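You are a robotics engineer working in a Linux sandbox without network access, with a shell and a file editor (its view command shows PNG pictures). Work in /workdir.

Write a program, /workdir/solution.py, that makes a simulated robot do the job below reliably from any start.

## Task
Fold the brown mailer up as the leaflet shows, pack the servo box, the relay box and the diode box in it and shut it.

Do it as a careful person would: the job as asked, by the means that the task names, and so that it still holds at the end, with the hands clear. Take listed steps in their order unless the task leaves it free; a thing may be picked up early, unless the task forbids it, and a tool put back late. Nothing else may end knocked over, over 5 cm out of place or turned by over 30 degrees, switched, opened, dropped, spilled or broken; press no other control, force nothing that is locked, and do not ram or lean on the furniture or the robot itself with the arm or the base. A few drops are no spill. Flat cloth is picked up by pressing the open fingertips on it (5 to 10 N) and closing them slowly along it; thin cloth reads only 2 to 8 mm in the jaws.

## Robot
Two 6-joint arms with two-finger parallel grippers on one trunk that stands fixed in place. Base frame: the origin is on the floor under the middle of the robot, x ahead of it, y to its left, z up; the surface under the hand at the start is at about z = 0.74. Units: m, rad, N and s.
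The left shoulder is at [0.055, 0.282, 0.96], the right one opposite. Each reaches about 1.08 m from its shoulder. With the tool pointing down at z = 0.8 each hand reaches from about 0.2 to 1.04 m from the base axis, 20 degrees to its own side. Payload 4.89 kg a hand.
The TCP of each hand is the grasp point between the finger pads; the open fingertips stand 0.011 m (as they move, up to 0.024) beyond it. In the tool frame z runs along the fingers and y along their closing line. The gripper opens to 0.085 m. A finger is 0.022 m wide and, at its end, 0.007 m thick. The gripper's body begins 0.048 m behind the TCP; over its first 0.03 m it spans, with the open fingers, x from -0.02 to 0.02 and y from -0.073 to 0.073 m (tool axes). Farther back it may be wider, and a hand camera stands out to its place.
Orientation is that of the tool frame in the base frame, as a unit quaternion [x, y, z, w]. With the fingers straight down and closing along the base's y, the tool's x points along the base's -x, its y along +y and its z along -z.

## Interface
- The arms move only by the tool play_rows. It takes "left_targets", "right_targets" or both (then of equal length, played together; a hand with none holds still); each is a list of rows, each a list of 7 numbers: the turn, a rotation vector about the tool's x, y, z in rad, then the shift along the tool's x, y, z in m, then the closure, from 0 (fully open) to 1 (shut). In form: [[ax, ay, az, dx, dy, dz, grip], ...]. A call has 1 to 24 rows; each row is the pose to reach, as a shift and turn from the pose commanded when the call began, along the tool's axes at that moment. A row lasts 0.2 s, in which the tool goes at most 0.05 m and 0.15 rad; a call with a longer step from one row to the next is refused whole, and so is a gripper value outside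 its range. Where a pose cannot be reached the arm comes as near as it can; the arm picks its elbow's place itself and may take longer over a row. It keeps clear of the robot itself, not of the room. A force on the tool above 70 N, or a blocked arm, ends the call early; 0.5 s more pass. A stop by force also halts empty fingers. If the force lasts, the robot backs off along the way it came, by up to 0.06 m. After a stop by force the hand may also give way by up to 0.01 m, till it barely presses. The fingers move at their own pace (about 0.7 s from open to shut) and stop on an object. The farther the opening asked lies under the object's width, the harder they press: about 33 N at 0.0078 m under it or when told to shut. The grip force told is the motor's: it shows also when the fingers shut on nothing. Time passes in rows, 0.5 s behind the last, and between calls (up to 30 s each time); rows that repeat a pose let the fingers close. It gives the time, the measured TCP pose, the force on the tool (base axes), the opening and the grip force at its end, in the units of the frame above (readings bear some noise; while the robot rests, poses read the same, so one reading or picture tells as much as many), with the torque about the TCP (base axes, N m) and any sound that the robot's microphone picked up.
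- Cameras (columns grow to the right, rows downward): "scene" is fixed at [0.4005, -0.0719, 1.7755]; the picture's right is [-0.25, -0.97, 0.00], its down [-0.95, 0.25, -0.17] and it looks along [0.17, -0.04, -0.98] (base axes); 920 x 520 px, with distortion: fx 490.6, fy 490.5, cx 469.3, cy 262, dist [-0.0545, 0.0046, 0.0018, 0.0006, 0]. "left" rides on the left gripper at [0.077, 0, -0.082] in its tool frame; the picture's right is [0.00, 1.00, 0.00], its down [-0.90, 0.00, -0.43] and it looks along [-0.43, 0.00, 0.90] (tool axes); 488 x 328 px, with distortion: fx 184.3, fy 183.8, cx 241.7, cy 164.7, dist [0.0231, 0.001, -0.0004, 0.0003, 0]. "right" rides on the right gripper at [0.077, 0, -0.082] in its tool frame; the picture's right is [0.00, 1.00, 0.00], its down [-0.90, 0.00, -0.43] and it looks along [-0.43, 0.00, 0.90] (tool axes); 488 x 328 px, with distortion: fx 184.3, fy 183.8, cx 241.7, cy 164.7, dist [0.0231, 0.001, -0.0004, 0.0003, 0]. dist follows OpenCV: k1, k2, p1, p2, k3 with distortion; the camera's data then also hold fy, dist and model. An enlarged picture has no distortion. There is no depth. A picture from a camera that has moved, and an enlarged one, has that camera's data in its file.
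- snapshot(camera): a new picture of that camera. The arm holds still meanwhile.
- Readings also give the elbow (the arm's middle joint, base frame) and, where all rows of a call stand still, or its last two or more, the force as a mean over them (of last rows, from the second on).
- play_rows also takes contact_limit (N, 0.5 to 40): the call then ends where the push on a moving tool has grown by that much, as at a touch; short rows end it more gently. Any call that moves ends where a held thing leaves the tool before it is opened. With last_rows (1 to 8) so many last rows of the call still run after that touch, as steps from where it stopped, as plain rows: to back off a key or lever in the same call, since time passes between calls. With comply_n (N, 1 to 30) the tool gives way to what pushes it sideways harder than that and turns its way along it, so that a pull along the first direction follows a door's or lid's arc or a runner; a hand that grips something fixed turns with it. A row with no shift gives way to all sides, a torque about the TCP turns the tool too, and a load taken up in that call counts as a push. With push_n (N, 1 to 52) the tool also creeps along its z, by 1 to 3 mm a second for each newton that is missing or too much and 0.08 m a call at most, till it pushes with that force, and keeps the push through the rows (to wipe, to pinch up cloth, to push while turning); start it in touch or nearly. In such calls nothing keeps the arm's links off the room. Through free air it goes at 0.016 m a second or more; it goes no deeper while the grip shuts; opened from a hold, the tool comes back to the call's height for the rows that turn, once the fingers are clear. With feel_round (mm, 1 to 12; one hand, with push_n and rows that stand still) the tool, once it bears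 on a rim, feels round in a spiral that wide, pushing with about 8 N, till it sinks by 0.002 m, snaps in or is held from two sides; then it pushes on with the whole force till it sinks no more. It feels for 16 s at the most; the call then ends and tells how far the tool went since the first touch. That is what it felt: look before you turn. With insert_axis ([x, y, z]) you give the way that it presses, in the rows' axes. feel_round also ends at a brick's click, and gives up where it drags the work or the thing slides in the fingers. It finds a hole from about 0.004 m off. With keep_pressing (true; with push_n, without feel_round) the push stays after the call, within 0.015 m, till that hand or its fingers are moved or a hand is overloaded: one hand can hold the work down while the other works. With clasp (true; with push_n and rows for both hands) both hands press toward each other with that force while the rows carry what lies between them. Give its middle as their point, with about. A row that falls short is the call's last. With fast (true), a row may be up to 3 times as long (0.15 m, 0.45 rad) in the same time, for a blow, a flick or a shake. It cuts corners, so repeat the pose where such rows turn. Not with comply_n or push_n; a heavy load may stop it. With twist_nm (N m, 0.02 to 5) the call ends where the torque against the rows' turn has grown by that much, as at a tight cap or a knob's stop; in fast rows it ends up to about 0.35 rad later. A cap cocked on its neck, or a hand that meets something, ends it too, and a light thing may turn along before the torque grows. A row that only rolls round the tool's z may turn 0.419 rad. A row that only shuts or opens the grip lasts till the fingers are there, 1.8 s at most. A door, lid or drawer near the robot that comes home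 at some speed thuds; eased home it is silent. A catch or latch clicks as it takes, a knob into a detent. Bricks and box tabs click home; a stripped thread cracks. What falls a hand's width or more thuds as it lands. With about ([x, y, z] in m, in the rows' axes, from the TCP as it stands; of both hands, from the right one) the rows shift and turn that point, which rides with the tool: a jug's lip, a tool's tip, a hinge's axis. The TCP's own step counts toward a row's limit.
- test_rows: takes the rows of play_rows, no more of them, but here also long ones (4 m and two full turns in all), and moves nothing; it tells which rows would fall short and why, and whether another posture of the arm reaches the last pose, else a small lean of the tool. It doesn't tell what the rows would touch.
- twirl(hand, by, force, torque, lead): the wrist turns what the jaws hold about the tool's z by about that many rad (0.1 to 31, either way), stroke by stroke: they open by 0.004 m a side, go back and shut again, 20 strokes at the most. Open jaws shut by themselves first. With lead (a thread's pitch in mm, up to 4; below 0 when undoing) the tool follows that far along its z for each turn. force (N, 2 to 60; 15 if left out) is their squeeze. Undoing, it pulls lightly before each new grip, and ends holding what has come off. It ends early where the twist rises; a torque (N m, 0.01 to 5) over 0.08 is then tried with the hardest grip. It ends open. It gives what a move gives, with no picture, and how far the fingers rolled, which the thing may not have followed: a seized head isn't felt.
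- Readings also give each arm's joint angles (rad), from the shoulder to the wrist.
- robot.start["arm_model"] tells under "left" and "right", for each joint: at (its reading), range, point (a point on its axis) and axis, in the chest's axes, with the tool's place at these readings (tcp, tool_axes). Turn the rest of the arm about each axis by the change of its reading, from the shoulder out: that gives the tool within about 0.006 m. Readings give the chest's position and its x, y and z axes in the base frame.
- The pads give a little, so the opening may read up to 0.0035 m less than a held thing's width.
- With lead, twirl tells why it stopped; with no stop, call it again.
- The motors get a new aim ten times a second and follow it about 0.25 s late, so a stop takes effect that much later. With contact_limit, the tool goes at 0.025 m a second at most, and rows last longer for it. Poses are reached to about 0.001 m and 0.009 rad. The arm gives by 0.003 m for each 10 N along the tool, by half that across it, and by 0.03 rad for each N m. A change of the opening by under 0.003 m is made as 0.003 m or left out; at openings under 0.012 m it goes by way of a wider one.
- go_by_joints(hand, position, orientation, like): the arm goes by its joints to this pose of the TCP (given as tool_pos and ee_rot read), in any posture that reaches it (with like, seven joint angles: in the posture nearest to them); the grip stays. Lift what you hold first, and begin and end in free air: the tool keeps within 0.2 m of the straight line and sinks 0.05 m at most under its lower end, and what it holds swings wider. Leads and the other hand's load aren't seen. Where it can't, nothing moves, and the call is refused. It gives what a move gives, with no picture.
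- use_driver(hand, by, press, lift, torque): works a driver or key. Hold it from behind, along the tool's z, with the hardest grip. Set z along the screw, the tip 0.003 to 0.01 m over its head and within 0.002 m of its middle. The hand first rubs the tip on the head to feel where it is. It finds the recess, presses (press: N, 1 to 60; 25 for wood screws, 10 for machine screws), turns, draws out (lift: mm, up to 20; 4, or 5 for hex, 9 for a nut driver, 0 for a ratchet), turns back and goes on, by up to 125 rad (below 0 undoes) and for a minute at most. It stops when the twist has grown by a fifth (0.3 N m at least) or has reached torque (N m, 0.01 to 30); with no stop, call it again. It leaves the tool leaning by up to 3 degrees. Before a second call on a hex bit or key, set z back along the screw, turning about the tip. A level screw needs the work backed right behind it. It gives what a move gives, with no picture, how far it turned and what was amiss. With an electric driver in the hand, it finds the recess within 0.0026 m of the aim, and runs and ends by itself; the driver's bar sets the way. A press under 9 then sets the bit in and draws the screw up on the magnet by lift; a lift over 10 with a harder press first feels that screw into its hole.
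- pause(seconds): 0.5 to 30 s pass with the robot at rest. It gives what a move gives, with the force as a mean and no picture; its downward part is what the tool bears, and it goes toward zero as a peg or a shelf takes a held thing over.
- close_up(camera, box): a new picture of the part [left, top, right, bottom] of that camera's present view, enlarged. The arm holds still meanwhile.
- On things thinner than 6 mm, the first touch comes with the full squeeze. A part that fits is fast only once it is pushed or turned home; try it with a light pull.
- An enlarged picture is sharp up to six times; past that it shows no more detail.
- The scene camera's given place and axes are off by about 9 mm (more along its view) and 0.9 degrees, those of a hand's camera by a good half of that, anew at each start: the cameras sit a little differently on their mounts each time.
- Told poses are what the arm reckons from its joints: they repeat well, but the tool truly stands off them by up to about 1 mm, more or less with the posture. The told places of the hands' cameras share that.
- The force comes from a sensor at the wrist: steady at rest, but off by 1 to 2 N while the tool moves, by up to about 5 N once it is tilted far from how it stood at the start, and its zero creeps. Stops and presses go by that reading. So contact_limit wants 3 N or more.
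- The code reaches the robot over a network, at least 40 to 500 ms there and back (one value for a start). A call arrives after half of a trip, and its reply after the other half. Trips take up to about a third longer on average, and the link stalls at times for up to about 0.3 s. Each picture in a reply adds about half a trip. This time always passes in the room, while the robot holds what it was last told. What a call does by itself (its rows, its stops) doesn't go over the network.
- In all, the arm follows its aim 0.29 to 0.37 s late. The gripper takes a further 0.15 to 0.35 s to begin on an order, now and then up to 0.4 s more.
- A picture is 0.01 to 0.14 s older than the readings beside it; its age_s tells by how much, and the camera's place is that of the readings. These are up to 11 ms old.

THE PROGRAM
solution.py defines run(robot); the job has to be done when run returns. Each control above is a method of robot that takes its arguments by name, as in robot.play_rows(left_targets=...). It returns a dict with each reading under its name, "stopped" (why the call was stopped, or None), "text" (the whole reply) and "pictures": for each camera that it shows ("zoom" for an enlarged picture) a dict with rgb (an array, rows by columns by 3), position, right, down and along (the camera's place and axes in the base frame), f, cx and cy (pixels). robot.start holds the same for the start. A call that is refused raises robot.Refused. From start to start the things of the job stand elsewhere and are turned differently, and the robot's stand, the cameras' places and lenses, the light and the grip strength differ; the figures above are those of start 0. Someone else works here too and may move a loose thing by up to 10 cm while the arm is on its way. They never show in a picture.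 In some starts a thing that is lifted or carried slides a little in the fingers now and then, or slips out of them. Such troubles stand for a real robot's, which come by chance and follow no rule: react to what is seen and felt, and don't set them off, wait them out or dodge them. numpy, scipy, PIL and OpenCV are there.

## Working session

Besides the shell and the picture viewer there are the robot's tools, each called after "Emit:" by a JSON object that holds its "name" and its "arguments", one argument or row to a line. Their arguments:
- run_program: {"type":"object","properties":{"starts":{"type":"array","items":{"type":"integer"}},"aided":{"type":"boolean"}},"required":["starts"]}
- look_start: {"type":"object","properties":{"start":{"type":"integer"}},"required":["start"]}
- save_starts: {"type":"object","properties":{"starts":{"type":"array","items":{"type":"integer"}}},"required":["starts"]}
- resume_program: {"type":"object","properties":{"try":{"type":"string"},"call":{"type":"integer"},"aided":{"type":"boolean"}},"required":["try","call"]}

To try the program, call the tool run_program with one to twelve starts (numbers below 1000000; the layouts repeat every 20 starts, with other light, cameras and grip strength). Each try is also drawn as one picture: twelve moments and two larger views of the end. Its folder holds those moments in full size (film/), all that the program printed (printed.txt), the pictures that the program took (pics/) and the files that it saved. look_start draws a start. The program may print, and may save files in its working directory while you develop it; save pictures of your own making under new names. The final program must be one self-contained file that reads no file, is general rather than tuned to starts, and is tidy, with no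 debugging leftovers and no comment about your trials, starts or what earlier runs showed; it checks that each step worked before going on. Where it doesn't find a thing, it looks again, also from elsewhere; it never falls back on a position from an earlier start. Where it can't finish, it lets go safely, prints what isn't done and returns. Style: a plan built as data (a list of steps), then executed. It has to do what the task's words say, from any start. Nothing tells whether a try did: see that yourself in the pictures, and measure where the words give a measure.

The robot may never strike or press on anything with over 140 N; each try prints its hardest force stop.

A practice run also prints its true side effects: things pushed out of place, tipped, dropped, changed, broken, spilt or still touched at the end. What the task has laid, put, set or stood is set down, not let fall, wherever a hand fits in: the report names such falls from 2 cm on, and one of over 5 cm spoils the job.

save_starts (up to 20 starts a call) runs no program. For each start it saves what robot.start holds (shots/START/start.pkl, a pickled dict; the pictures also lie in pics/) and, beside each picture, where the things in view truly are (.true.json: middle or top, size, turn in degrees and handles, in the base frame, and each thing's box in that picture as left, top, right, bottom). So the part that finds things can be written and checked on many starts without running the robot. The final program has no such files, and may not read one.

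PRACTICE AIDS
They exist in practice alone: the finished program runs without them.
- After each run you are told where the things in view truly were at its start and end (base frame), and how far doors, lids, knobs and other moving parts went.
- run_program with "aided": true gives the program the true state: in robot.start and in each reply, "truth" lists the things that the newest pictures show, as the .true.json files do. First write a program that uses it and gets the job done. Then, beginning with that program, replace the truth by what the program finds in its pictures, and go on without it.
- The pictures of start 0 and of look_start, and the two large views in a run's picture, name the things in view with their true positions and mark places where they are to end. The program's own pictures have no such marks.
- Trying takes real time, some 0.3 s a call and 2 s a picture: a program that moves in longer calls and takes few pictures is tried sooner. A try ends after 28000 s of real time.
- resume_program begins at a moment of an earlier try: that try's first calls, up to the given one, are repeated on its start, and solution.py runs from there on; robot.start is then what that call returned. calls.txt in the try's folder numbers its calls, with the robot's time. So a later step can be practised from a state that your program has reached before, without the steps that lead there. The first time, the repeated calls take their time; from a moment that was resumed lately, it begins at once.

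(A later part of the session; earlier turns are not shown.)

```bash
cd /workdir && wc -l src/* && cat src/e_folds.py
```

```text
  181 src/a_base.py
  112 src/b_model.py
  289 src/c_eyes.py
  363 src/d_job.py
  321 src/e_folds.py
  125 src/f_plan.py
 1391 total


# ---------------------------------------------------------------- folding

def swung(hinge, outward, angle, radius, up=Z):
    """The point on the outer face of a panel folded by `angle`, at `radius` from its hinge."""
    return (hinge + (outward * cos(angle) + up * sin(angle)) * radius
            + outer_normal(outward, angle, up) * CARD / 2)


def outer_normal(outward, angle, up=Z):
    return outward * sin(angle) - up * cos(angle)


def lift_by_edge(job, hand, hinge, outward, length, axes, preload, arc, opening=0):
    """Press a fingertip against the edge of a flat panel and carry the edge up by friction.

    `arc` lists angles, each with how much farther the finger presses in there. Returns the table's height as felt.
    """
    def at(angle, radius, lift):
        return job.touching(swung(hinge, outward, angle, radius) + Z * lift, outward, axes, opening)

    job.go(hand, [at(0, length + 8, 80), at(0, length + 8, 5)], free=True)
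    idle = job.force(hand)
    for depth in (1, 2.2, 3.4):
        job.go(hand, [at(0, length + 8, -depth)], step=4)
        bearing = (job.force(hand) - idle)[2]
        if bearing > 1.5:
            break
    table, radius = (job.arms.measured[hand].tip - at(0, length, 0).tip)[2], length - preload / 2
    for _ in range(3):
        job.go(hand, [at(0, radius, 0.35 * (bearing - 1) - depth)], step=4)
        force = job.force(hand) - idle
        lacking = preload - (force @ outward - 0.5 * max(force[2], 0))
        if lacking < 1:
            break
        radius -= np.clip(0.6 * lacking, 0.8, 3)
    angles, deeper = np.transpose(arc)
    job.go(hand, [at(angle, radius - np.interp(angle, angles, deeper), table)
                  for angle in np.linspace(0, angles[-1], 14)[1:]], step=7)
    return table


def sink(job, hand, pose_at, height, limit=40):
    """Lower the fingers until they truly are at `height`, or push with `limit`; the arm gives under load."""
    aim = job.tip(hand)[2]
    for _ in range(6):
        now, force = job.tip(hand)[2], np.linalg.norm(job.force(hand))
        if now < height + 1 or force > limit:
            break
        aim -= min(1.4 * (now - height), 0.3 * (limit - force) + 2, 12)
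        job.go(hand, [pose_at(max(height, now - 12), aim)], step=3)


def raise_front_wall(job, hand):
    def at(angle, radius, x):
        return job.touching(swung(vec(x, -54, CARD / 2), -Y, angle, radius), -Y, leaning())

    lift_by_edge(job, hand, vec(25, -54, CARD / 2), -Y, 57.3, leaning(0, 3), 10, ((0, 0), (10, 1.5), (40, 2), (65, -0.5)))
    job.go(hand, [at(78, 51, 25), at(90, 49, 30), at(105, 48, 38), at(120, 48, 46)], step=8)
    job.go(hand, [at(90, 48, 46), at(60, 50, 46), at(45, 70, 46), at(45, 70, 46).raised(50)], step=20, free=True)


def break_back_crease(job, hand):
    """Hinge the floor up by its front wall while the back wall is held flat, then lay the floor down again."""
    def at(angle, opening=0, y=0):
        fold = vec(0, 54, CARD / 2) + turn(X, -angle) @ vec(40, y - 108, 0)
        tilt = turn(X, -0.55 * angle)
        return job.at(fold + tilt @ vec(0, 0, 34), tilt @ leaning(camera=(1, 0)), opening)

    job.go(hand, [at(0, 70, -8).raised(60), at(0, 70, -8)], free=True)
    job.go(hand, [at(0, 50, -4), at(0, 30), at(0, 30), at(0), at(0), at(0)])
    job.go(hand, [at(angle) for angle in (9, 18, 27, 36, 45, 55, 55, 46, 37, 28)], step=13)
    job.release(OTHER[hand])
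    job.go(OTHER[hand], [job.at((-170, 0, 110), leaning(-30, 0, (-1, 0)), OPEN)], free=True)
    job.go(hand, [at(angle) for angle in (20, 10, 1)], step=15)
    job.look({'back wall': 18, 'front wall': 90})
    job.hold(OTHER[hand], 'side flap')
    job.go(hand, [job.arms.aim[hand].opened(70)])
    job.back_out(hand, 80)


def swing_back_wall(job, hand):
    """Swing the back wall far over, with the lid as a lever."""
    def at(angle, radius, below=0):
        return job.touching(swung(vec(-20, 54, CARD / 2), Y, angle, radius) - Z * below, Y, leaning())

    _, y, z = job.point('tuck flap', 0, 267.8)
    rest = np.degrees(np.arctan2(z, y - 54))
    job.go(hand, [job.at((120, 120, 220), leaning()), at(rest + 25, 235), at(rest, 228), at(rest, 228, 24)], free=True)
    job.go(hand, [at(rest, 212, 20)], step=8)
    job.go(hand, [at(angle, 212, 20) for angle in np.linspace(rest, max(rest, 50), 6)]
           + [at(angle, 212, 25) for angle in range(60, 91, 10) if angle > rest]
           + [at(angle, 187) for angle in range(100, 141, 10)], step=25)
    job.go(hand, [at(angle, 187) for angle in range(130, 69, -10)]
           + [at(60, 200), at(60, 250), job.at((160, 80, 250), leaning())], step=35, free=True)


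def overfold_back_wall(job, hand):
    """Reach behind the lid and press the back wall down toward the floor."""
    def axes(lean, roll):
        return turn(vec(-sin(65), cos(65), 0), lean) @ leaning(camera=(cos(roll), sin(roll)))

    def at(angle, x, lean, roll=-80, radius=46):
        return job.touching(swung(vec(x, 54, CARD / 2), Y, angle, radius), outer_normal(Y, angle), axes(lean, roll))

    job.go(hand, [job.at((200, 110, 170), axes(35, -80)), job.at((140, 140, 70), axes(58, -80)), at(50, 66, 58)],
           free=True)
    job.go(hand, [at(70, 66, 58), at(80, 64, 55), at(90, 62, 52), at(100, 58, 46, -82), at(110, 54, 40, -85),
                  at(122, 47, 30, -88, 48), at(135, 40, 20, -90, 50)], step=10)
    sink(job, hand, lambda height, aim: job.at((36, 18 + height / 4, aim), axes(20, -90)), 17)
    job.go(hand, [at(135, 45, 20, -90), at(110, 55, 40, -85), at(90, 62, 52), at(65, 66, 58),
                  job.at((150, 110, 80), axes(50, -80)), job.at((200, 60, 130), leaning(20, 10))], step=20, free=True)


def push_front_wall(job, hand, angles):
    """Get behind the front wall and fold it through these angles; returns the way back."""
    s = SIDE[hand]

    def at(angle, radius):
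        return job.touching(swung(vec(30 * s, -54, CARD / 2), -Y, angle, radius), -Y, leaning(0, -15))

    job.go(hand, [job.at((30 * s, -120, 90), leaning()), job.at((30 * s, -120, 32), leaning())], free=True)
    path = [job.at((30 * s, -100, 32), leaning())]
    path += [at(angle, np.interp(angle, (95, 135), (48, 53))) for angle in angles]
    job.go(hand, path, step=10)
    return path[:0:-1] + [at(70, 55), at(70, 55).raised(50)]


def overfold_front_wall(job, hand):
    way_back = push_front_wall(job, hand, (80, 95, 110, 125, 135))
    sink(job, hand, lambda height, aim: job.at((30, -9 - 0.35 * height, aim), leaning(0, -15)), 16, limit=34)
    job.go(hand, way_back, step=20, free=True)


EAR_SWEEPS = {     # the ear's angle; the fingertip's radius, the hand's lean outward and backward, the tip's height
    'back': ((-65, 40, 45, 8, 18), (-37, 40, 45, 5, 18), (0, 38, 48, 0, 16), (45, 38, 45, -5, 14),
             (90, 38, 38, -15, 14), (120, 40, 30, -22, 15), (170, 42, 28, -24, 15)),
    'front': ((-65, 38, 0, 0, 30), (-30, 38, 10, 0, 28), (0, 38, 25, 0, 22), (45, 38, 35, 0, 15),
              (90, 30, 40, 0, 13), (120, 32, 40, -3, 13), (170, 42, 42, 8, 14)),
}


def fold_ear(job, hand, wall):
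    s, back = SIDE[hand], 1 if wall == 'back' else -1
    angles, *columns = np.transpose(EAR_SWEEPS[wall])

    def at(angle):
        radius, outward, backward, height = (np.interp(angle, angles, column) for column in columns)
        pose = job.touching(swung(vec(85 * s, 54 * back, height), X * s, angle, radius, -Y * back),
                            outer_normal(X * s, angle, -Y * back), leaning(outward * s, backward))
        return pose.raised(TABLE + height - pose.tip[2])

    start, end = at(-65), at(70)
    if wall == 'back':
        job.go(hand, [job.at((200 * s, -20, 120), leaning(20 * s)), job.at((200 * s, 110, 80), leaning(45 * s, 8)),
                      start.shifted(job.axes @ vec(45 * s, 25, 15)), start], free=True)
    else:
        job.go(hand, [start.raised(60), start], free=True)
    job.go(hand, [at(angle) for angle in (*range(-45, 91, 15), 105, 121, 137, 153, 168, 168)], step=11)
    job.go(hand, [at(135), at(110), at(90), end, end.shifted(job.axes @ vec(50 * s, 0, 45))], step=20, free=True)


def square_walls(job, hand):
    """Folding the ears opens the front and back walls a little: push them upright again."""
    s = SIDE[hand]

    def behind_lid(angle, radius=190):
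        return job.touching(swung(vec(20 * s, 54, CARD / 2), Y, angle, radius), Y, leaning())

    way_in = [job.at((160 * s, 60, 250), leaning()), behind_lid(62, 200).raised(60)]
    job.go(hand, [*way_in, behind_lid(62, 200)], free=True)
    job.go(hand, [behind_lid(angle) for angle in (80, 90, 102, 102)], step=15)
    job.go(hand, [behind_lid(75), *way_in[::-1], job.at((150 * s, -70, 150), leaning())], free=True)
    job.go(hand, push_front_wall(job, hand, (75, 90, 100, 100)), step=20, free=True)


SIDE_GRIP_Y = -6


def raise_side_flap(job, hand):
    """Lift the side flap by its two tabs and roll it over the ears.

    The very corners of the fingertips would soon slip off, so each in turn takes a lower hold on the lifted edge.
    """
    s = SIDE[hand]
    upright, opening, span = leaning(-4 * s, 0, (s, 0)), 50, 32
    lift_by_edge(job, hand, vec(88 * s, 0, CARD / 2), X * s, 124.5, upright, 5.5, ((0, 0), (8, 0.7), (12, 0.7)), opening)
    lifted = job.arms.aim[hand]
    corner = lifted.tip - lifted.axes[:, 0] * PAD_WIDTH / 2

    def stepped(*steps):
        """The front and the back fingertip, each moved outward and downward by so much."""
        front, back = (job.axes @ vec(out * s, y, -down) for y, (out, down) in zip((-span, span), steps))
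        swing = Rotation.align_vectors([back - front], [job.axes @ Y])[0].as_matrix()
        return Pose(corner + (front + back) / 2 + swing @ (lifted.tcp - corner), swing @ lifted.axes, opening)

    def behind(x, z, roll=0):
        return job.at((s * x, SIDE_GRIP_Y, z), leaning(0, -8, (s * cos(roll), -sin(roll))))

    on, off, off_low, on_low = (0, 0), (3.5, 0), (3.5, 9), (0, 9)
    job.go(hand, [stepped(on, back) for back in (off, off, off_low, off_low, on_low)]
           + [stepped(front, on_low) for front in (off, off, off_low, off_low, on_low)])
    job.go(hand, [job.at((s * x, 0, z), upright, gap) for x, z, gap in (
        (214, 32, opening), (207, 47, opening), (197, 59, opening), (175, 70, 0), (150, 87, 0))]
        + [behind(125, 98), behind(105, 105), behind(85, 105), behind(68, 94, 30), behind(56, 78, 70),
           behind(49, 66, 90)], step=8)


def roll_side_wall(job, hand):
    """Roll the side flap in, and squeeze and press it until both its tabs click into the floor."""
    s = SIDE[hand]

    def astride(x, z, opening, lean=8):
        """The inner fingertip at (x, z), the outer one beyond the wall."""
        return job.at((s * (x + opening / 2 * cos(lean)), SIDE_GRIP_Y, z + opening / 2 * sin(lean)),
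                      leaning(-lean * s, -8), opening)

    if job.point(f'{hand} inner wall', 209 * s, 0) @ X * s > 88:
        raise_side_flap(job, hand)
        job.go(hand, [astride(49, 66, 15, 0), astride(49, 66, 30, 0), astride(50, 66, 45, 0)], step=5)
    else:
        job.go(hand, [astride(50, 120, 45, 0), astride(50, 66, 45, 0)], free=True)
    job.go(hand, [astride(50, 45, 45, 0), astride(51, 30, 45, 0), astride(51, 30, 45, 0), astride(58, 27, 38, 4)],
           step=5)
    for x in (80, 81, 79, 82):
        heard = job.arms.clicks
        job.go(hand, [astride(66, 26, 31), astride(73, 25, 24), astride(77, 25, 19), astride(77, 25, 19)], step=5)
        for height, opening in ((24, 15), (22, 10), (13, 10)):
            job.go(hand, [astride(x, height, opening)] * 2, step=5)
        only_ears = job.arms.measured[hand].opening < 12
        job.go(hand, [astride(71, 22, 31)] * 4)
        job.tabs_home[hand] += job.arms.clicks - heard
        if job.tabs_home[hand] >= 2 or only_ears:
            break
    job.go(hand, [astride(71, 100, 31, 0)], free=True)


def up_lid(angle):
    """Along a panel that has swung forward by `angle` from upright."""
    return vec(0, -sin(angle), cos(angle))


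def lid_angle(job):
    return job.state['back wall'] + job.state['lid'] - 90


def break_tuck_flap(job, hand):
    """Pinch the tuck flap and bend it forward while the lid leans back."""
    s = SIDE[hand]

    def at(lid, flap, opening=0, beyond=20):
        fold = LID_HINGE + X * 20 * s + LID_DEPTH * up_lid(lid)
        pinch = job.at(fold + beyond * up_lid(flap), turn(X, flap) @ leaning(camera=(s, 0)))
        return pinch.opened(opening)

    start = vec(0, job.state['tuck flap']) + lid_angle(job)
    bent, rest = vec(-55, 50), vec(-24, 28)
    job.go(hand, [job.at((150 * s, 0, 260), leaning(camera=(s, 0)), 60), at(*start, 60, 80), at(*start, 60)], free=True)
    job.go(hand, [at(*start, 20)] + [at(*start)] * 3)
    job.go(hand, [at(*angles) for angles in (*np.linspace(start, bent, 9), *np.linspace(bent, rest, 5))], step=15)
    job.go(hand, [at(*rest, 60)] * 4 + [at(*rest, 60, 80), job.at((150 * s, 0, 240), leaning(camera=(s, 0)), 60)],
           free=True)


def fold_wing(job, hand):
    """Pinch the wing and turn it, sweep it on against the lid, and squeeze the fold."""
    outward, up, front = X * SIDE[hand], up_lid(lid_angle(job)), up_lid(lid_angle(job) + 90)
    crease, axes = LID_HINGE + outward * 77, tool_axes(-up - outward, outward - up)

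    def pinching(angle, opening, away=0):
        swing = turn(np.cross(outward, front), angle)
        return job.at(crease + up * 62 + swing @ (outward * 30 - axes[:, 2] * away), swing @ axes).opened(opening)

    def astride(out, ahead, opening, away=0):
        """The front finger `ahead` of the lid, and `out` beyond the crease."""
        tip = crease + outward * out + up * 75 + front * (ahead - opening / 2)
        return job.at(tip + axes @ vec(PAD_WIDTH / 2, 0, -away), axes, opening)

    set_angle = max(job.state[hand + ' wing'], 0)
    if set_angle < 40:
        job.go(hand, [pinching(set_angle, 50, 110), pinching(set_angle, 50)], free=True)
        job.go(hand, [pinching(set_angle, 0)] * 4)
        job.go(hand, [pinching(angle, 0) for angle in (*np.linspace(set_angle, 110, 12), 110, 100, 90, 80, 70, 60)])
        job.go(hand, [pinching(60, 25)] * 3 + [pinching(60, 25, 50)], step=20)
    job.go(hand, [astride(70, 15, 40, 10), astride(45, 15, 40)], step=20, free=True)
    job.go(hand, [astride(24, 21, 42), astride(12, 27, 44), astride(1.4, 30, 44), astride(1.4, 30, 44)], step=5)
    job.go(hand, [astride(-15, 27, 35), astride(-23, 18, 22), astride(-25, 10, 14), astride(-25, 10, 14)], step=4)
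    job.go(hand, [astride(-25, CARD / 2, 0)] * 4)
    job.go(hand, [astride(-25, 16, 30)] * 3 + [astride(-25, 35, 50)] + [astride(-25, 60, 75)] * 3
           + [astride(-25, 60, 75, 90)], step=12, free=True)


def shut_lid(job, hand):
    """Push the lid over with one finger, curl the tuck flap in with the other, and press the lid home."""
    s = SIDE[hand]

    def on_lid(lid, inset):
        return LID_HINGE + X * 10 * s + (LID_DEPTH - inset) * up_lid(lid) + CARD / 2 * up_lid(lid - 90)

    def pushing(lid, inset, lean, opening):
        return job.at(on_lid(lid, inset) + up_lid(lean + 90) * opening / 2, turn(X, lean) @ leaning(camera=(s, 0)),
                      opening)

    def curling(lid, flap, lean, reach):
        on_flap = (LID_HINGE + X * 10 * s + LID_DEPTH * up_lid(lid) + reach * up_lid(lid + flap)
                   + CARD / 2 * up_lid(lid + flap - 90))
        inset = (on_lid(lid, 0) - on_flap) @ up_lid(lean) / cos(lid - lean)
        return pushing(lid, inset, lean, np.linalg.norm(on_flap - on_lid(lid, inset)))

    start = lid_angle(job) - 11
    behind = pushing(start, 12, -15, OPEN)
    job.go(hand, [job.at((120 * s, 70, 260), leaning(10 * s, 10, (s, 0)), OPEN), behind.raised(90), behind], free=True)
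    job.go(hand, [pushing(lid, 12, -15, OPEN) for lid in np.linspace(start, 55, 10)], step=10)
    job.go(hand, [pushing(55, 12, -10, 42)] * 2, step=5)
    job.go(hand, [curling(55, 55, -5, 30), curling(55, 70, 0, 30), curling(55, 85, 6, 30), curling(55, 100, 12, 28),
                  curling(55, 112, 15, 26), curling(55, 112, 15, 26)], step=4)
    job.go(hand, [curling(60, 112, 17, 25), curling(65, 112, 20, 25), curling(72, 106, 22, 24)], step=4)
    home = pushing(90, 30, 0, 70)
    job.go(hand, [pushing(72, 30, 0, 60)] * 2 + [pushing(80, 30, 0, 65), home, home.raised(-2)], step=5)
    job.back_out(hand, 80)
```

```bash
cd /workdir && cat dev/x1.py && cat dev/build.py && ls dev runs | head -120
```

```text
def peek(job, hand, tag):
    for c in (hand, 'scene', OTHER[hand]): job.robot.snapshot(camera=c)
    got = true_state(job.robot, job.state)
    if got:
        st, known, _ = got; axes, shift = placements(st)[hand + ' inner wall']; e = (axes @ vec(209.3 * SIDE[hand], 0, 1.4) + shift - job.origin) @ job.axes
        print(tag, *[f"{SHORT[n]}{'' if n in known else '?'}={st[n]:.0f}" for n in (hand + ' outer wall', hand + ' wall top', hand + ' inner wall')], 'edge', e[::2], 'tip', job.tip(hand)[::2], 'F', job.force(hand)[::2])

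def raise_side_flap(job, hand):
    s = SIDE[hand]
    outward, hinge, upright = X * s, vec(88 * s, 0, CARD / 2), leaning(-4 * s, 0, (s, 0))
    def at(angle, radius, opening=0):
        return job.touching(swung(hinge, outward, angle, radius), outward, upright, opening)
    def behind(x, z, roll=0):
        return job.at((s * x, SIDE_GRIP_Y, z), leaning(0, -8, (s * cos(roll), -sin(roll))))
    lift_by_edge(job, hand, hinge, outward, 124.5, upright, 5.5, ((0, 0), (8, 0.7), (12, 0.7)), 50); peek(job, hand, 12)
    lifted = job.arms.aim[hand]
    corner = lifted.tip - lifted.axes[:, 0] * PAD_WIDTH / 2
    def stepped(front, back):
        """The fingers' tips moved outward and downward by so much."""
        front, back = (job.axes @ vec(out * s, y, -down) for y, (out, down) in ((-32, front), (32, back)))
        swing = Rotation.align_vectors([back - front], [job.axes @ Y])[0].as_matrix()
        return Pose(corner + (front + back) / 2 + swing @ (lifted.tcp - corner), swing @ lifted.axes, 50)
    job.go(hand, [stepped((0, 0), (2.5, 0)), stepped((0, 0), (3, 9)), stepped((0, 0), (3, 9)), stepped((0, 0), (0, 9))]); peek(job, hand, 'B')
    job.go(hand, [stepped((3.5, 0), (0, 9)), stepped((3.5, 0), (0, 9)), stepped((3.5, 9), (0, 9)), stepped((3.5, 9), (0, 9)), stepped((0, 9), (0, 9))]); peek(job, hand, 'A')
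    for a in (20, 35, 50, 65):
        job.go(hand, [at(b, 121 if a < 40 else 117, 50 * (a < 40)).raised(-9) for b in (a - 7, a)], step=8); peek(job, hand, a)
    for p in [behind(125, 104), behind(105, 108), behind(85, 105)]:
        job.go(hand, [p], step=8); peek(job, hand, 'b')
    raise SystemExit
"""build.py final | build.py [truth=1] [until=words] [resume=RUN:step index]"""
import sys,glob,pickle,base64,py_compile,zlib
src=''.join(open(f).read() for f in sorted(glob.glob('/workdir/src/[a-z]_*.py')))
if sys.argv[1:]!=['final']:
    opt=dict(a.split('=',1) for a in sys.argv[1:])
    if 'resume' in opt:
        run,k=opt['resume'].split(':'); d=pickle.load(open(glob.glob(f'/workdir/runs/{run}*/**/data.pkl',recursive=True)[0],'rb'))
        steps=[pickle.loads(s) for s in d['steps']]; s=[s for s in steps if k in s['words']][0]
        import json; s['scene']=json.load(open(sorted(glob.glob(f'/workdir/runs/{run}*/pics/*_scene.json'))[0]))
        print('resume at call',s['call'],s['words']); opt['resume']=base64.b64encode(pickle.dumps(s)).decode()
    src+=f'\nOPT = {opt!r}\n'+open('/workdir/dev/shim.py').read()
    if 'extra' in opt: src+=open('/workdir/dev/'+opt['extra']).read()
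open('/workdir/solution.py','w').write(src); py_compile.compile('/workdir/solution.py',doraise=True)
dev:
all.sh
build.py
chk.py
data.py
e1.py
e2.py
e3.py
e4.py
e5.py
e6.py
e7.py
e8.py
ed.py
fake.py
geo.py
kin.py
lib.py
lib_old.py
load.py
mk.sh
model.py
mont.py
off.py
s1.py
s2.py
s3.py
s4.py
s5.py
sec.py
shim.py
t1.py
t2.py
t3.py
t4.py
t5.py
t6.py
t7.py
trk.py
x1.py

runs:
002_start13
003_start8
004_start3
005_start3
006_start3
007_start3
008_start3
009_start3
010_start3
011_start3
012_start3
013_start2
014_start0
014_start16
014_start2
015_start16
016_start16
017_start16
018_start16
019_start16
020_start16
021_start16
022_start16
023_start16
024_start16
025_start16
026_start16
027_start16
028_start16
029_start16
030_start16
031_start16
032_start16
033_start16
034_start0
034_start12
034_start16
035_start0
036_start0
036_start12
036_start16
037_start0
038_start0
039_start0
040_start0
040_start12
040_start16
041_start0
041_start12
041_start17
041_start4
041_start5
042_start4
043_start4
044_start4
045_start4
046_start4
047_start21
047_start22
047_start23
047_start26
047_start27
047_start30
048_start22
049_start22
050_start22
051_start22
052_start28
052_start29
052_start31
052_start33
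052_start34
052_start35
052_start36
052_start38
052_start39
```

```bash
cd /workdir && cat src/a_base.py src/b_model.py
```

```text
"""Fold a roll-end mailer, pack three small boxes in it and shut it.

Lengths are in mm and angles in degrees. The mailer's frame lies on the table under the middle
of its floor: x runs to its right side, y toward its lid, z up. Folded card springs back, so
each crease is folded well past the angle at which it is to rest. One hand works while the
other holds the mailer down.
"""
import re
from collections import namedtuple
from contextlib import suppress
from functools import cached_property, partial
from itertools import product

import cv2
import numpy as np
from scipy import ndimage
from scipy.spatial.distance import cdist
from scipy.spatial.transform import Rotation

X, Y, Z = np.eye(3)
HANDS = ('left', 'right')
SIDE = {'left': -1, 'right': 1}
OTHER = {'left': 'right', 'right': 'left'}
TABLE = 740.0
OPEN = 85.0
PAD_WIDTH, PAD_THICKNESS = 22.0, 7.0


class Trouble(Exception):
    """A step did not go as it should."""


# ---------------------------------------------------------------- geometry

def vec(*values):
    return np.array(values, float)


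def sin(angle):
    return np.sin(np.radians(angle))


def cos(angle):
    return np.cos(np.radians(angle))


def wrap(angle, period=360):
    return (angle + period / 2) % period - period / 2


def unit(v):
    return v / np.linalg.norm(v)


def turn(axis, angle):
    return cv2.Rodrigues(unit(axis) * np.radians(angle))[0]


def tool_axes(along, camera):
    """The tool's axes with the fingers pointing `along` and its camera toward `camera`."""
    z = unit(along)
    x = unit(camera - z * (camera @ z))
    return np.c_[x, np.cross(z, x), z]


def leaning(x=0, y=0, camera=(0, -1)):
    """Fingers down, the hand's body leaning by these angles toward x and y."""
    return tool_axes(-vec(sin(x) / cos(x), sin(y) / cos(y), 1), vec(*camera, 0))


def tip_length(opening):
    """How far the fingertips stand beyond the TCP."""
    return np.sqrt(57.2 ** 2 - (opening / 2 - 6.2) ** 2) - 32.9


class Pose(namedtuple('Pose', 'tcp axes opening')):
    @classmethod
    def of_tip(cls, tip, axes, opening=0.0):
        return cls(tip - axes[:, 2] * tip_length(opening), axes, opening)

    @property
    def tip(self):
        return self.tcp + self.axes[:, 2] * tip_length(min(self.opening, OPEN))

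    def shifted(self, shift):
        return self._replace(tcp=self.tcp + shift)

    def raised(self, height):
        return self.shifted(Z * height)

    def opened(self, opening):
        return self._replace(opening=opening)

    def turn_to(self, goal):
        return Rotation.from_matrix(self.axes.T @ goal.axes).as_rotvec()

    def toward(self, goal, part):
        return Pose(self.tcp + (goal.tcp - self.tcp) * part,
                    self.axes @ cv2.Rodrigues(self.turn_to(goal) * part)[0],
                    self.opening + (goal.opening - self.opening) * part)


DOWN = leaning(camera=(-1, 0))


# ---------------------------------------------------------------- arms

class Arms:
    """Plays paths of base-frame poses and keeps track of what is commanded and measured."""

    ROWS, TURN = 24, 0.145

    def __init__(self, robot):
        self.robot = robot
        self.measured, self.force = {}, {}
        self.clicks = 0
        self.read(robot.start)
        self.aim = {hand: pose.opened(min(pose.opening, OPEN)) for hand, pose in self.measured.items()}

    def read(self, reply):
        for hand in HANDS:
            self.measured[hand] = Pose(np.array(reply[hand + '_tool_pos']) * 1000,
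                                       Rotation.from_quat(reply[hand + '_ee_rot']).as_matrix(),
                                       reply[hand + '_gripper_width'] * 1000)
            self.force[hand] = np.array(reply[hand + '_ft_force'])
        self.clicks += sum(line.count('click') for line in reply['text'].splitlines() if 'heard' in line)

    def resync(self, hand):
        self.aim[hand] = self.measured[hand].opened(self.aim[hand].opening)

    def rows_through(self, paths, step):
        """Cut the paths into rows of at most `step`; each row holds a pose for each hand."""
        rows, here = [], {hand: self.aim[hand] for hand in paths}
        for goals in zip(*paths.values()):
            goals = dict(zip(paths, goals))
            count = max(int(np.ceil(max(1, np.linalg.norm(goal.tcp - here[hand].tcp) / step,
                                        np.linalg.norm(here[hand].turn_to(goal)) / self.TURN)))
                        for hand, goal in goals.items())
            rows += [{hand: here[hand].toward(goals[hand], (i + 1) / count) for hand in paths}
                     for i in range(count)]
            here = goals
        return rows

    def target(self, hand, pose):
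        aim = self.aim[hand]
        shift = aim.axes.T @ (pose.tcp - aim.tcp) / 1000
        return [float(v) for v in (*aim.turn_to(pose), *shift, np.clip(1 - pose.opening / OPEN, 0, 1))]

    def move(self, paths, step=45, free=False, carrying=False, **options):
        """Follow a list of poses with each given hand; `free` says that they end in free air.

        Returns whether the move ended at a touch that `contact_limit` asked for.
        """
        rows, restarts = self.rows_through(paths, step), 0
        while rows:
            played, rows = rows[:self.ROWS], rows[self.ROWS:]
            targets = {hand + '_targets': [self.target(hand, row[hand]) for row in played] for hand in paths}
            reply = self.robot.play_rows(**targets, **options)
            self.read(reply)
            self.aim.update(played[-1])
            short = re.search(r'out of reach.*?row (\d+)', reply['text'])
            stopped = reply['stopped'] or short and short[0]
            if not stopped:
                continue
            for hand in paths:
                self.resync(hand)
            let_go = 'left the tool' in stopped
            if 'contact_limit' in options and not (let_go or short):
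                return True
            restarts += 1
            if restarts > 4 or not (short or let_go and not carrying):
                raise Trouble(stopped)
            rest = played[int(re.search(r'row (\d+)', stopped)[1]) - let_go:] + rows
            rows = self.rows_through({hand: [row[hand] for row in rest] for hand in paths}, step)
        for hand, path in paths.items():
            if free or 'push_n' in options:
                self.resync(hand)
            miss = np.linalg.norm(self.measured[hand].tcp - path[-1].tcp)
            if miss > 30:
                raise Trouble(f'the {hand} arm fell {miss:.0f} mm short')
        return False


# ---------------------------------------------------------------- the mailer

CARD = 2.8
WALL_TOP = 61.2
LID_HINGE = vec(0, 55, 59.4)
LID_DEPTH = 104.6
Panel = namedtuple('Panel', 'parent hinge axis outline')


def make_panels():
    """The panels of the flat blank, parents first."""
    def panel(parent, hinge, outward, outline):
        outline = np.array([(x, y, CARD / 2) for x, y in outline], float)
        return Panel(parent, vec(*hinge, CARD / 2), np.cross(vec(*outward, 0), Z), outline)

    def symmetric(half):
        return half + [(-x, y) for x, y in reversed(half)]

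    panels = {
        'floor': panel(None, (0, 0), (0, 1), symmetric([(88, -54), (88, 54)])),
        'front wall': panel('floor', (0, -54), (0, -1),
                            symmetric([(4, -102), (10, -111.3), (85, -111.3), (85, -54)])),
        'back wall': panel('floor', (0, 54), (0, 1), symmetric([(85, 54), (85, 112)])),
        'lid': panel('back wall', (0, 112), (0, 1), symmetric([(77, 112), (77, 216.6)])),
        'tuck flap': panel('lid', (0, 216.6), (0, 1),
                           symmetric([(72.5, 216.6), (72.5, 250), (66, 262), (52, 267.8)])),
    }
    ear = [(85, 57), (134.5, 57), (134.5, 95.5), (110, 109.7), (85, 110.6)]
    for hand, s in SIDE.items():
        for name, parent, hinge, outline in (
                ('front ear', 'front wall', 85, [(x, -y) for x, y in ear]),
                ('back ear', 'back wall', 85, ear),
                ('outer wall', 'floor', 88, [(88, -55.5), (146.4, -55.5), (146.4, 55.5), (88, 55.5)]),
                ('wall top', hand + ' outer wall', 146.4, [(146.4, -52), (153.3, -52), (153.3, 52), (146.4, 52)]),
                ('inner wall', hand + ' wall top', 153.3, [(153.3, -51), (209.3, -48), (209.3, 48), (153.3, 51)]),
                ('wing', 'lid', 77, [(77, 114), (85, 114.5), (100, 124), (115, 142), (126, 160), (126, 194),
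                                     (77, 210)])):
            panels[f'{hand} {name}'] = panel(parent, (s * hinge, 0), (s, 0), [(s * x, y) for x, y in outline])
    return panels


PANELS = make_panels()
STATE = ('x', 'y', 'yaw', *list(PANELS)[1:])


def placements(state):
    """For each panel, the turn and shift that take it from the flat blank to the base frame."""
    placed = {'floor': (turn(Z, state['yaw']), vec(state['x'], state['y'], TABLE))}
    for name, panel in list(PANELS.items())[1:]:
        axes, shift = placed[panel.parent]
        fold = turn(panel.axis, state[name])
        placed[name] = axes @ fold, shift + axes @ (panel.hinge - fold @ panel.hinge)
    return placed


def outlines(state):
    return [PANELS[name].outline @ axes.T + shift for name, (axes, shift) in placements(state).items()]


def flat_blank(x, y, yaw):
    return {**dict.fromkeys(STATE, 0.0), 'x': x, 'y': y, 'yaw': yaw}


def make_edge_points():
    """Points along each panel's outline, each with two neighbours: along the edge and on the card's face."""
    points = {}
    for name, panel in PANELS.items():
        triples = []
        for a, b in zip(panel.outline, np.roll(panel.outline, -1, 0)):
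            count = int(np.linalg.norm(b - a) / 5)
            for i in range(count):
                point = a + (b - a) * (i + 0.5) / count
                triples.append([point, point + unit(b - a), point + Z * CARD / 2])
        points[name] = np.array(triples)
    return points


def crease_at(name, point):
    """The place in STATE of the crease on which this point of a panel's outline lies, or -1 on a cut edge."""
    for other, panel in list(PANELS.items())[1:]:
        if name in (other, panel.parent) and np.linalg.norm(np.cross(point - panel.hinge, panel.axis)) < 0.5:
            return STATE.index(other)
    return -1


def make_blank_map():
    """The flat blank in cells of 1 mm, each with the number of its panel; the floor's middle is at (300, 300)."""
    cells = np.full((600, 600), -1, np.int32)
    for number, panel in enumerate(PANELS.values()):
        cv2.fillPoly(cells, [np.round(panel.outline[:, 1::-1] + 300).astype(np.int32)], number)
    return cells


EDGE_POINTS = make_edge_points()
EDGE_CREASES = np.array([crease_at(name, point) for name in PANELS for point in EDGE_POINTS[name][:, 0]])
BLANK_MAP = make_blank_map()


def edge_points(state):
    return np.vstack([EDGE_POINTS[name] @ axes.T + shift for name, (axes, shift) in placements(state).items()])


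def in_sight(eye, state, points):
    """For each point, whether no panel stands between it and the eye."""
    axes, shifts = map(np.array, zip(*placements(state).values()))
    eye, points = ((p - shifts[:, None]) @ axes - Z * CARD / 2 for p in (eye, points))
    behind = points[..., 2] * np.sign(eye[..., 2]) < -CARD
    crossing = points + (eye - points) * points[..., 2:] / (points[..., 2:] - eye[..., 2:] + 1e-9)
    x, y, _ = np.clip(crossing + 300.5, 0, 599).astype(int).T
    return ~(behind.T & (BLANK_MAP[x, y] == np.arange(len(PANELS)))).any(1)
```

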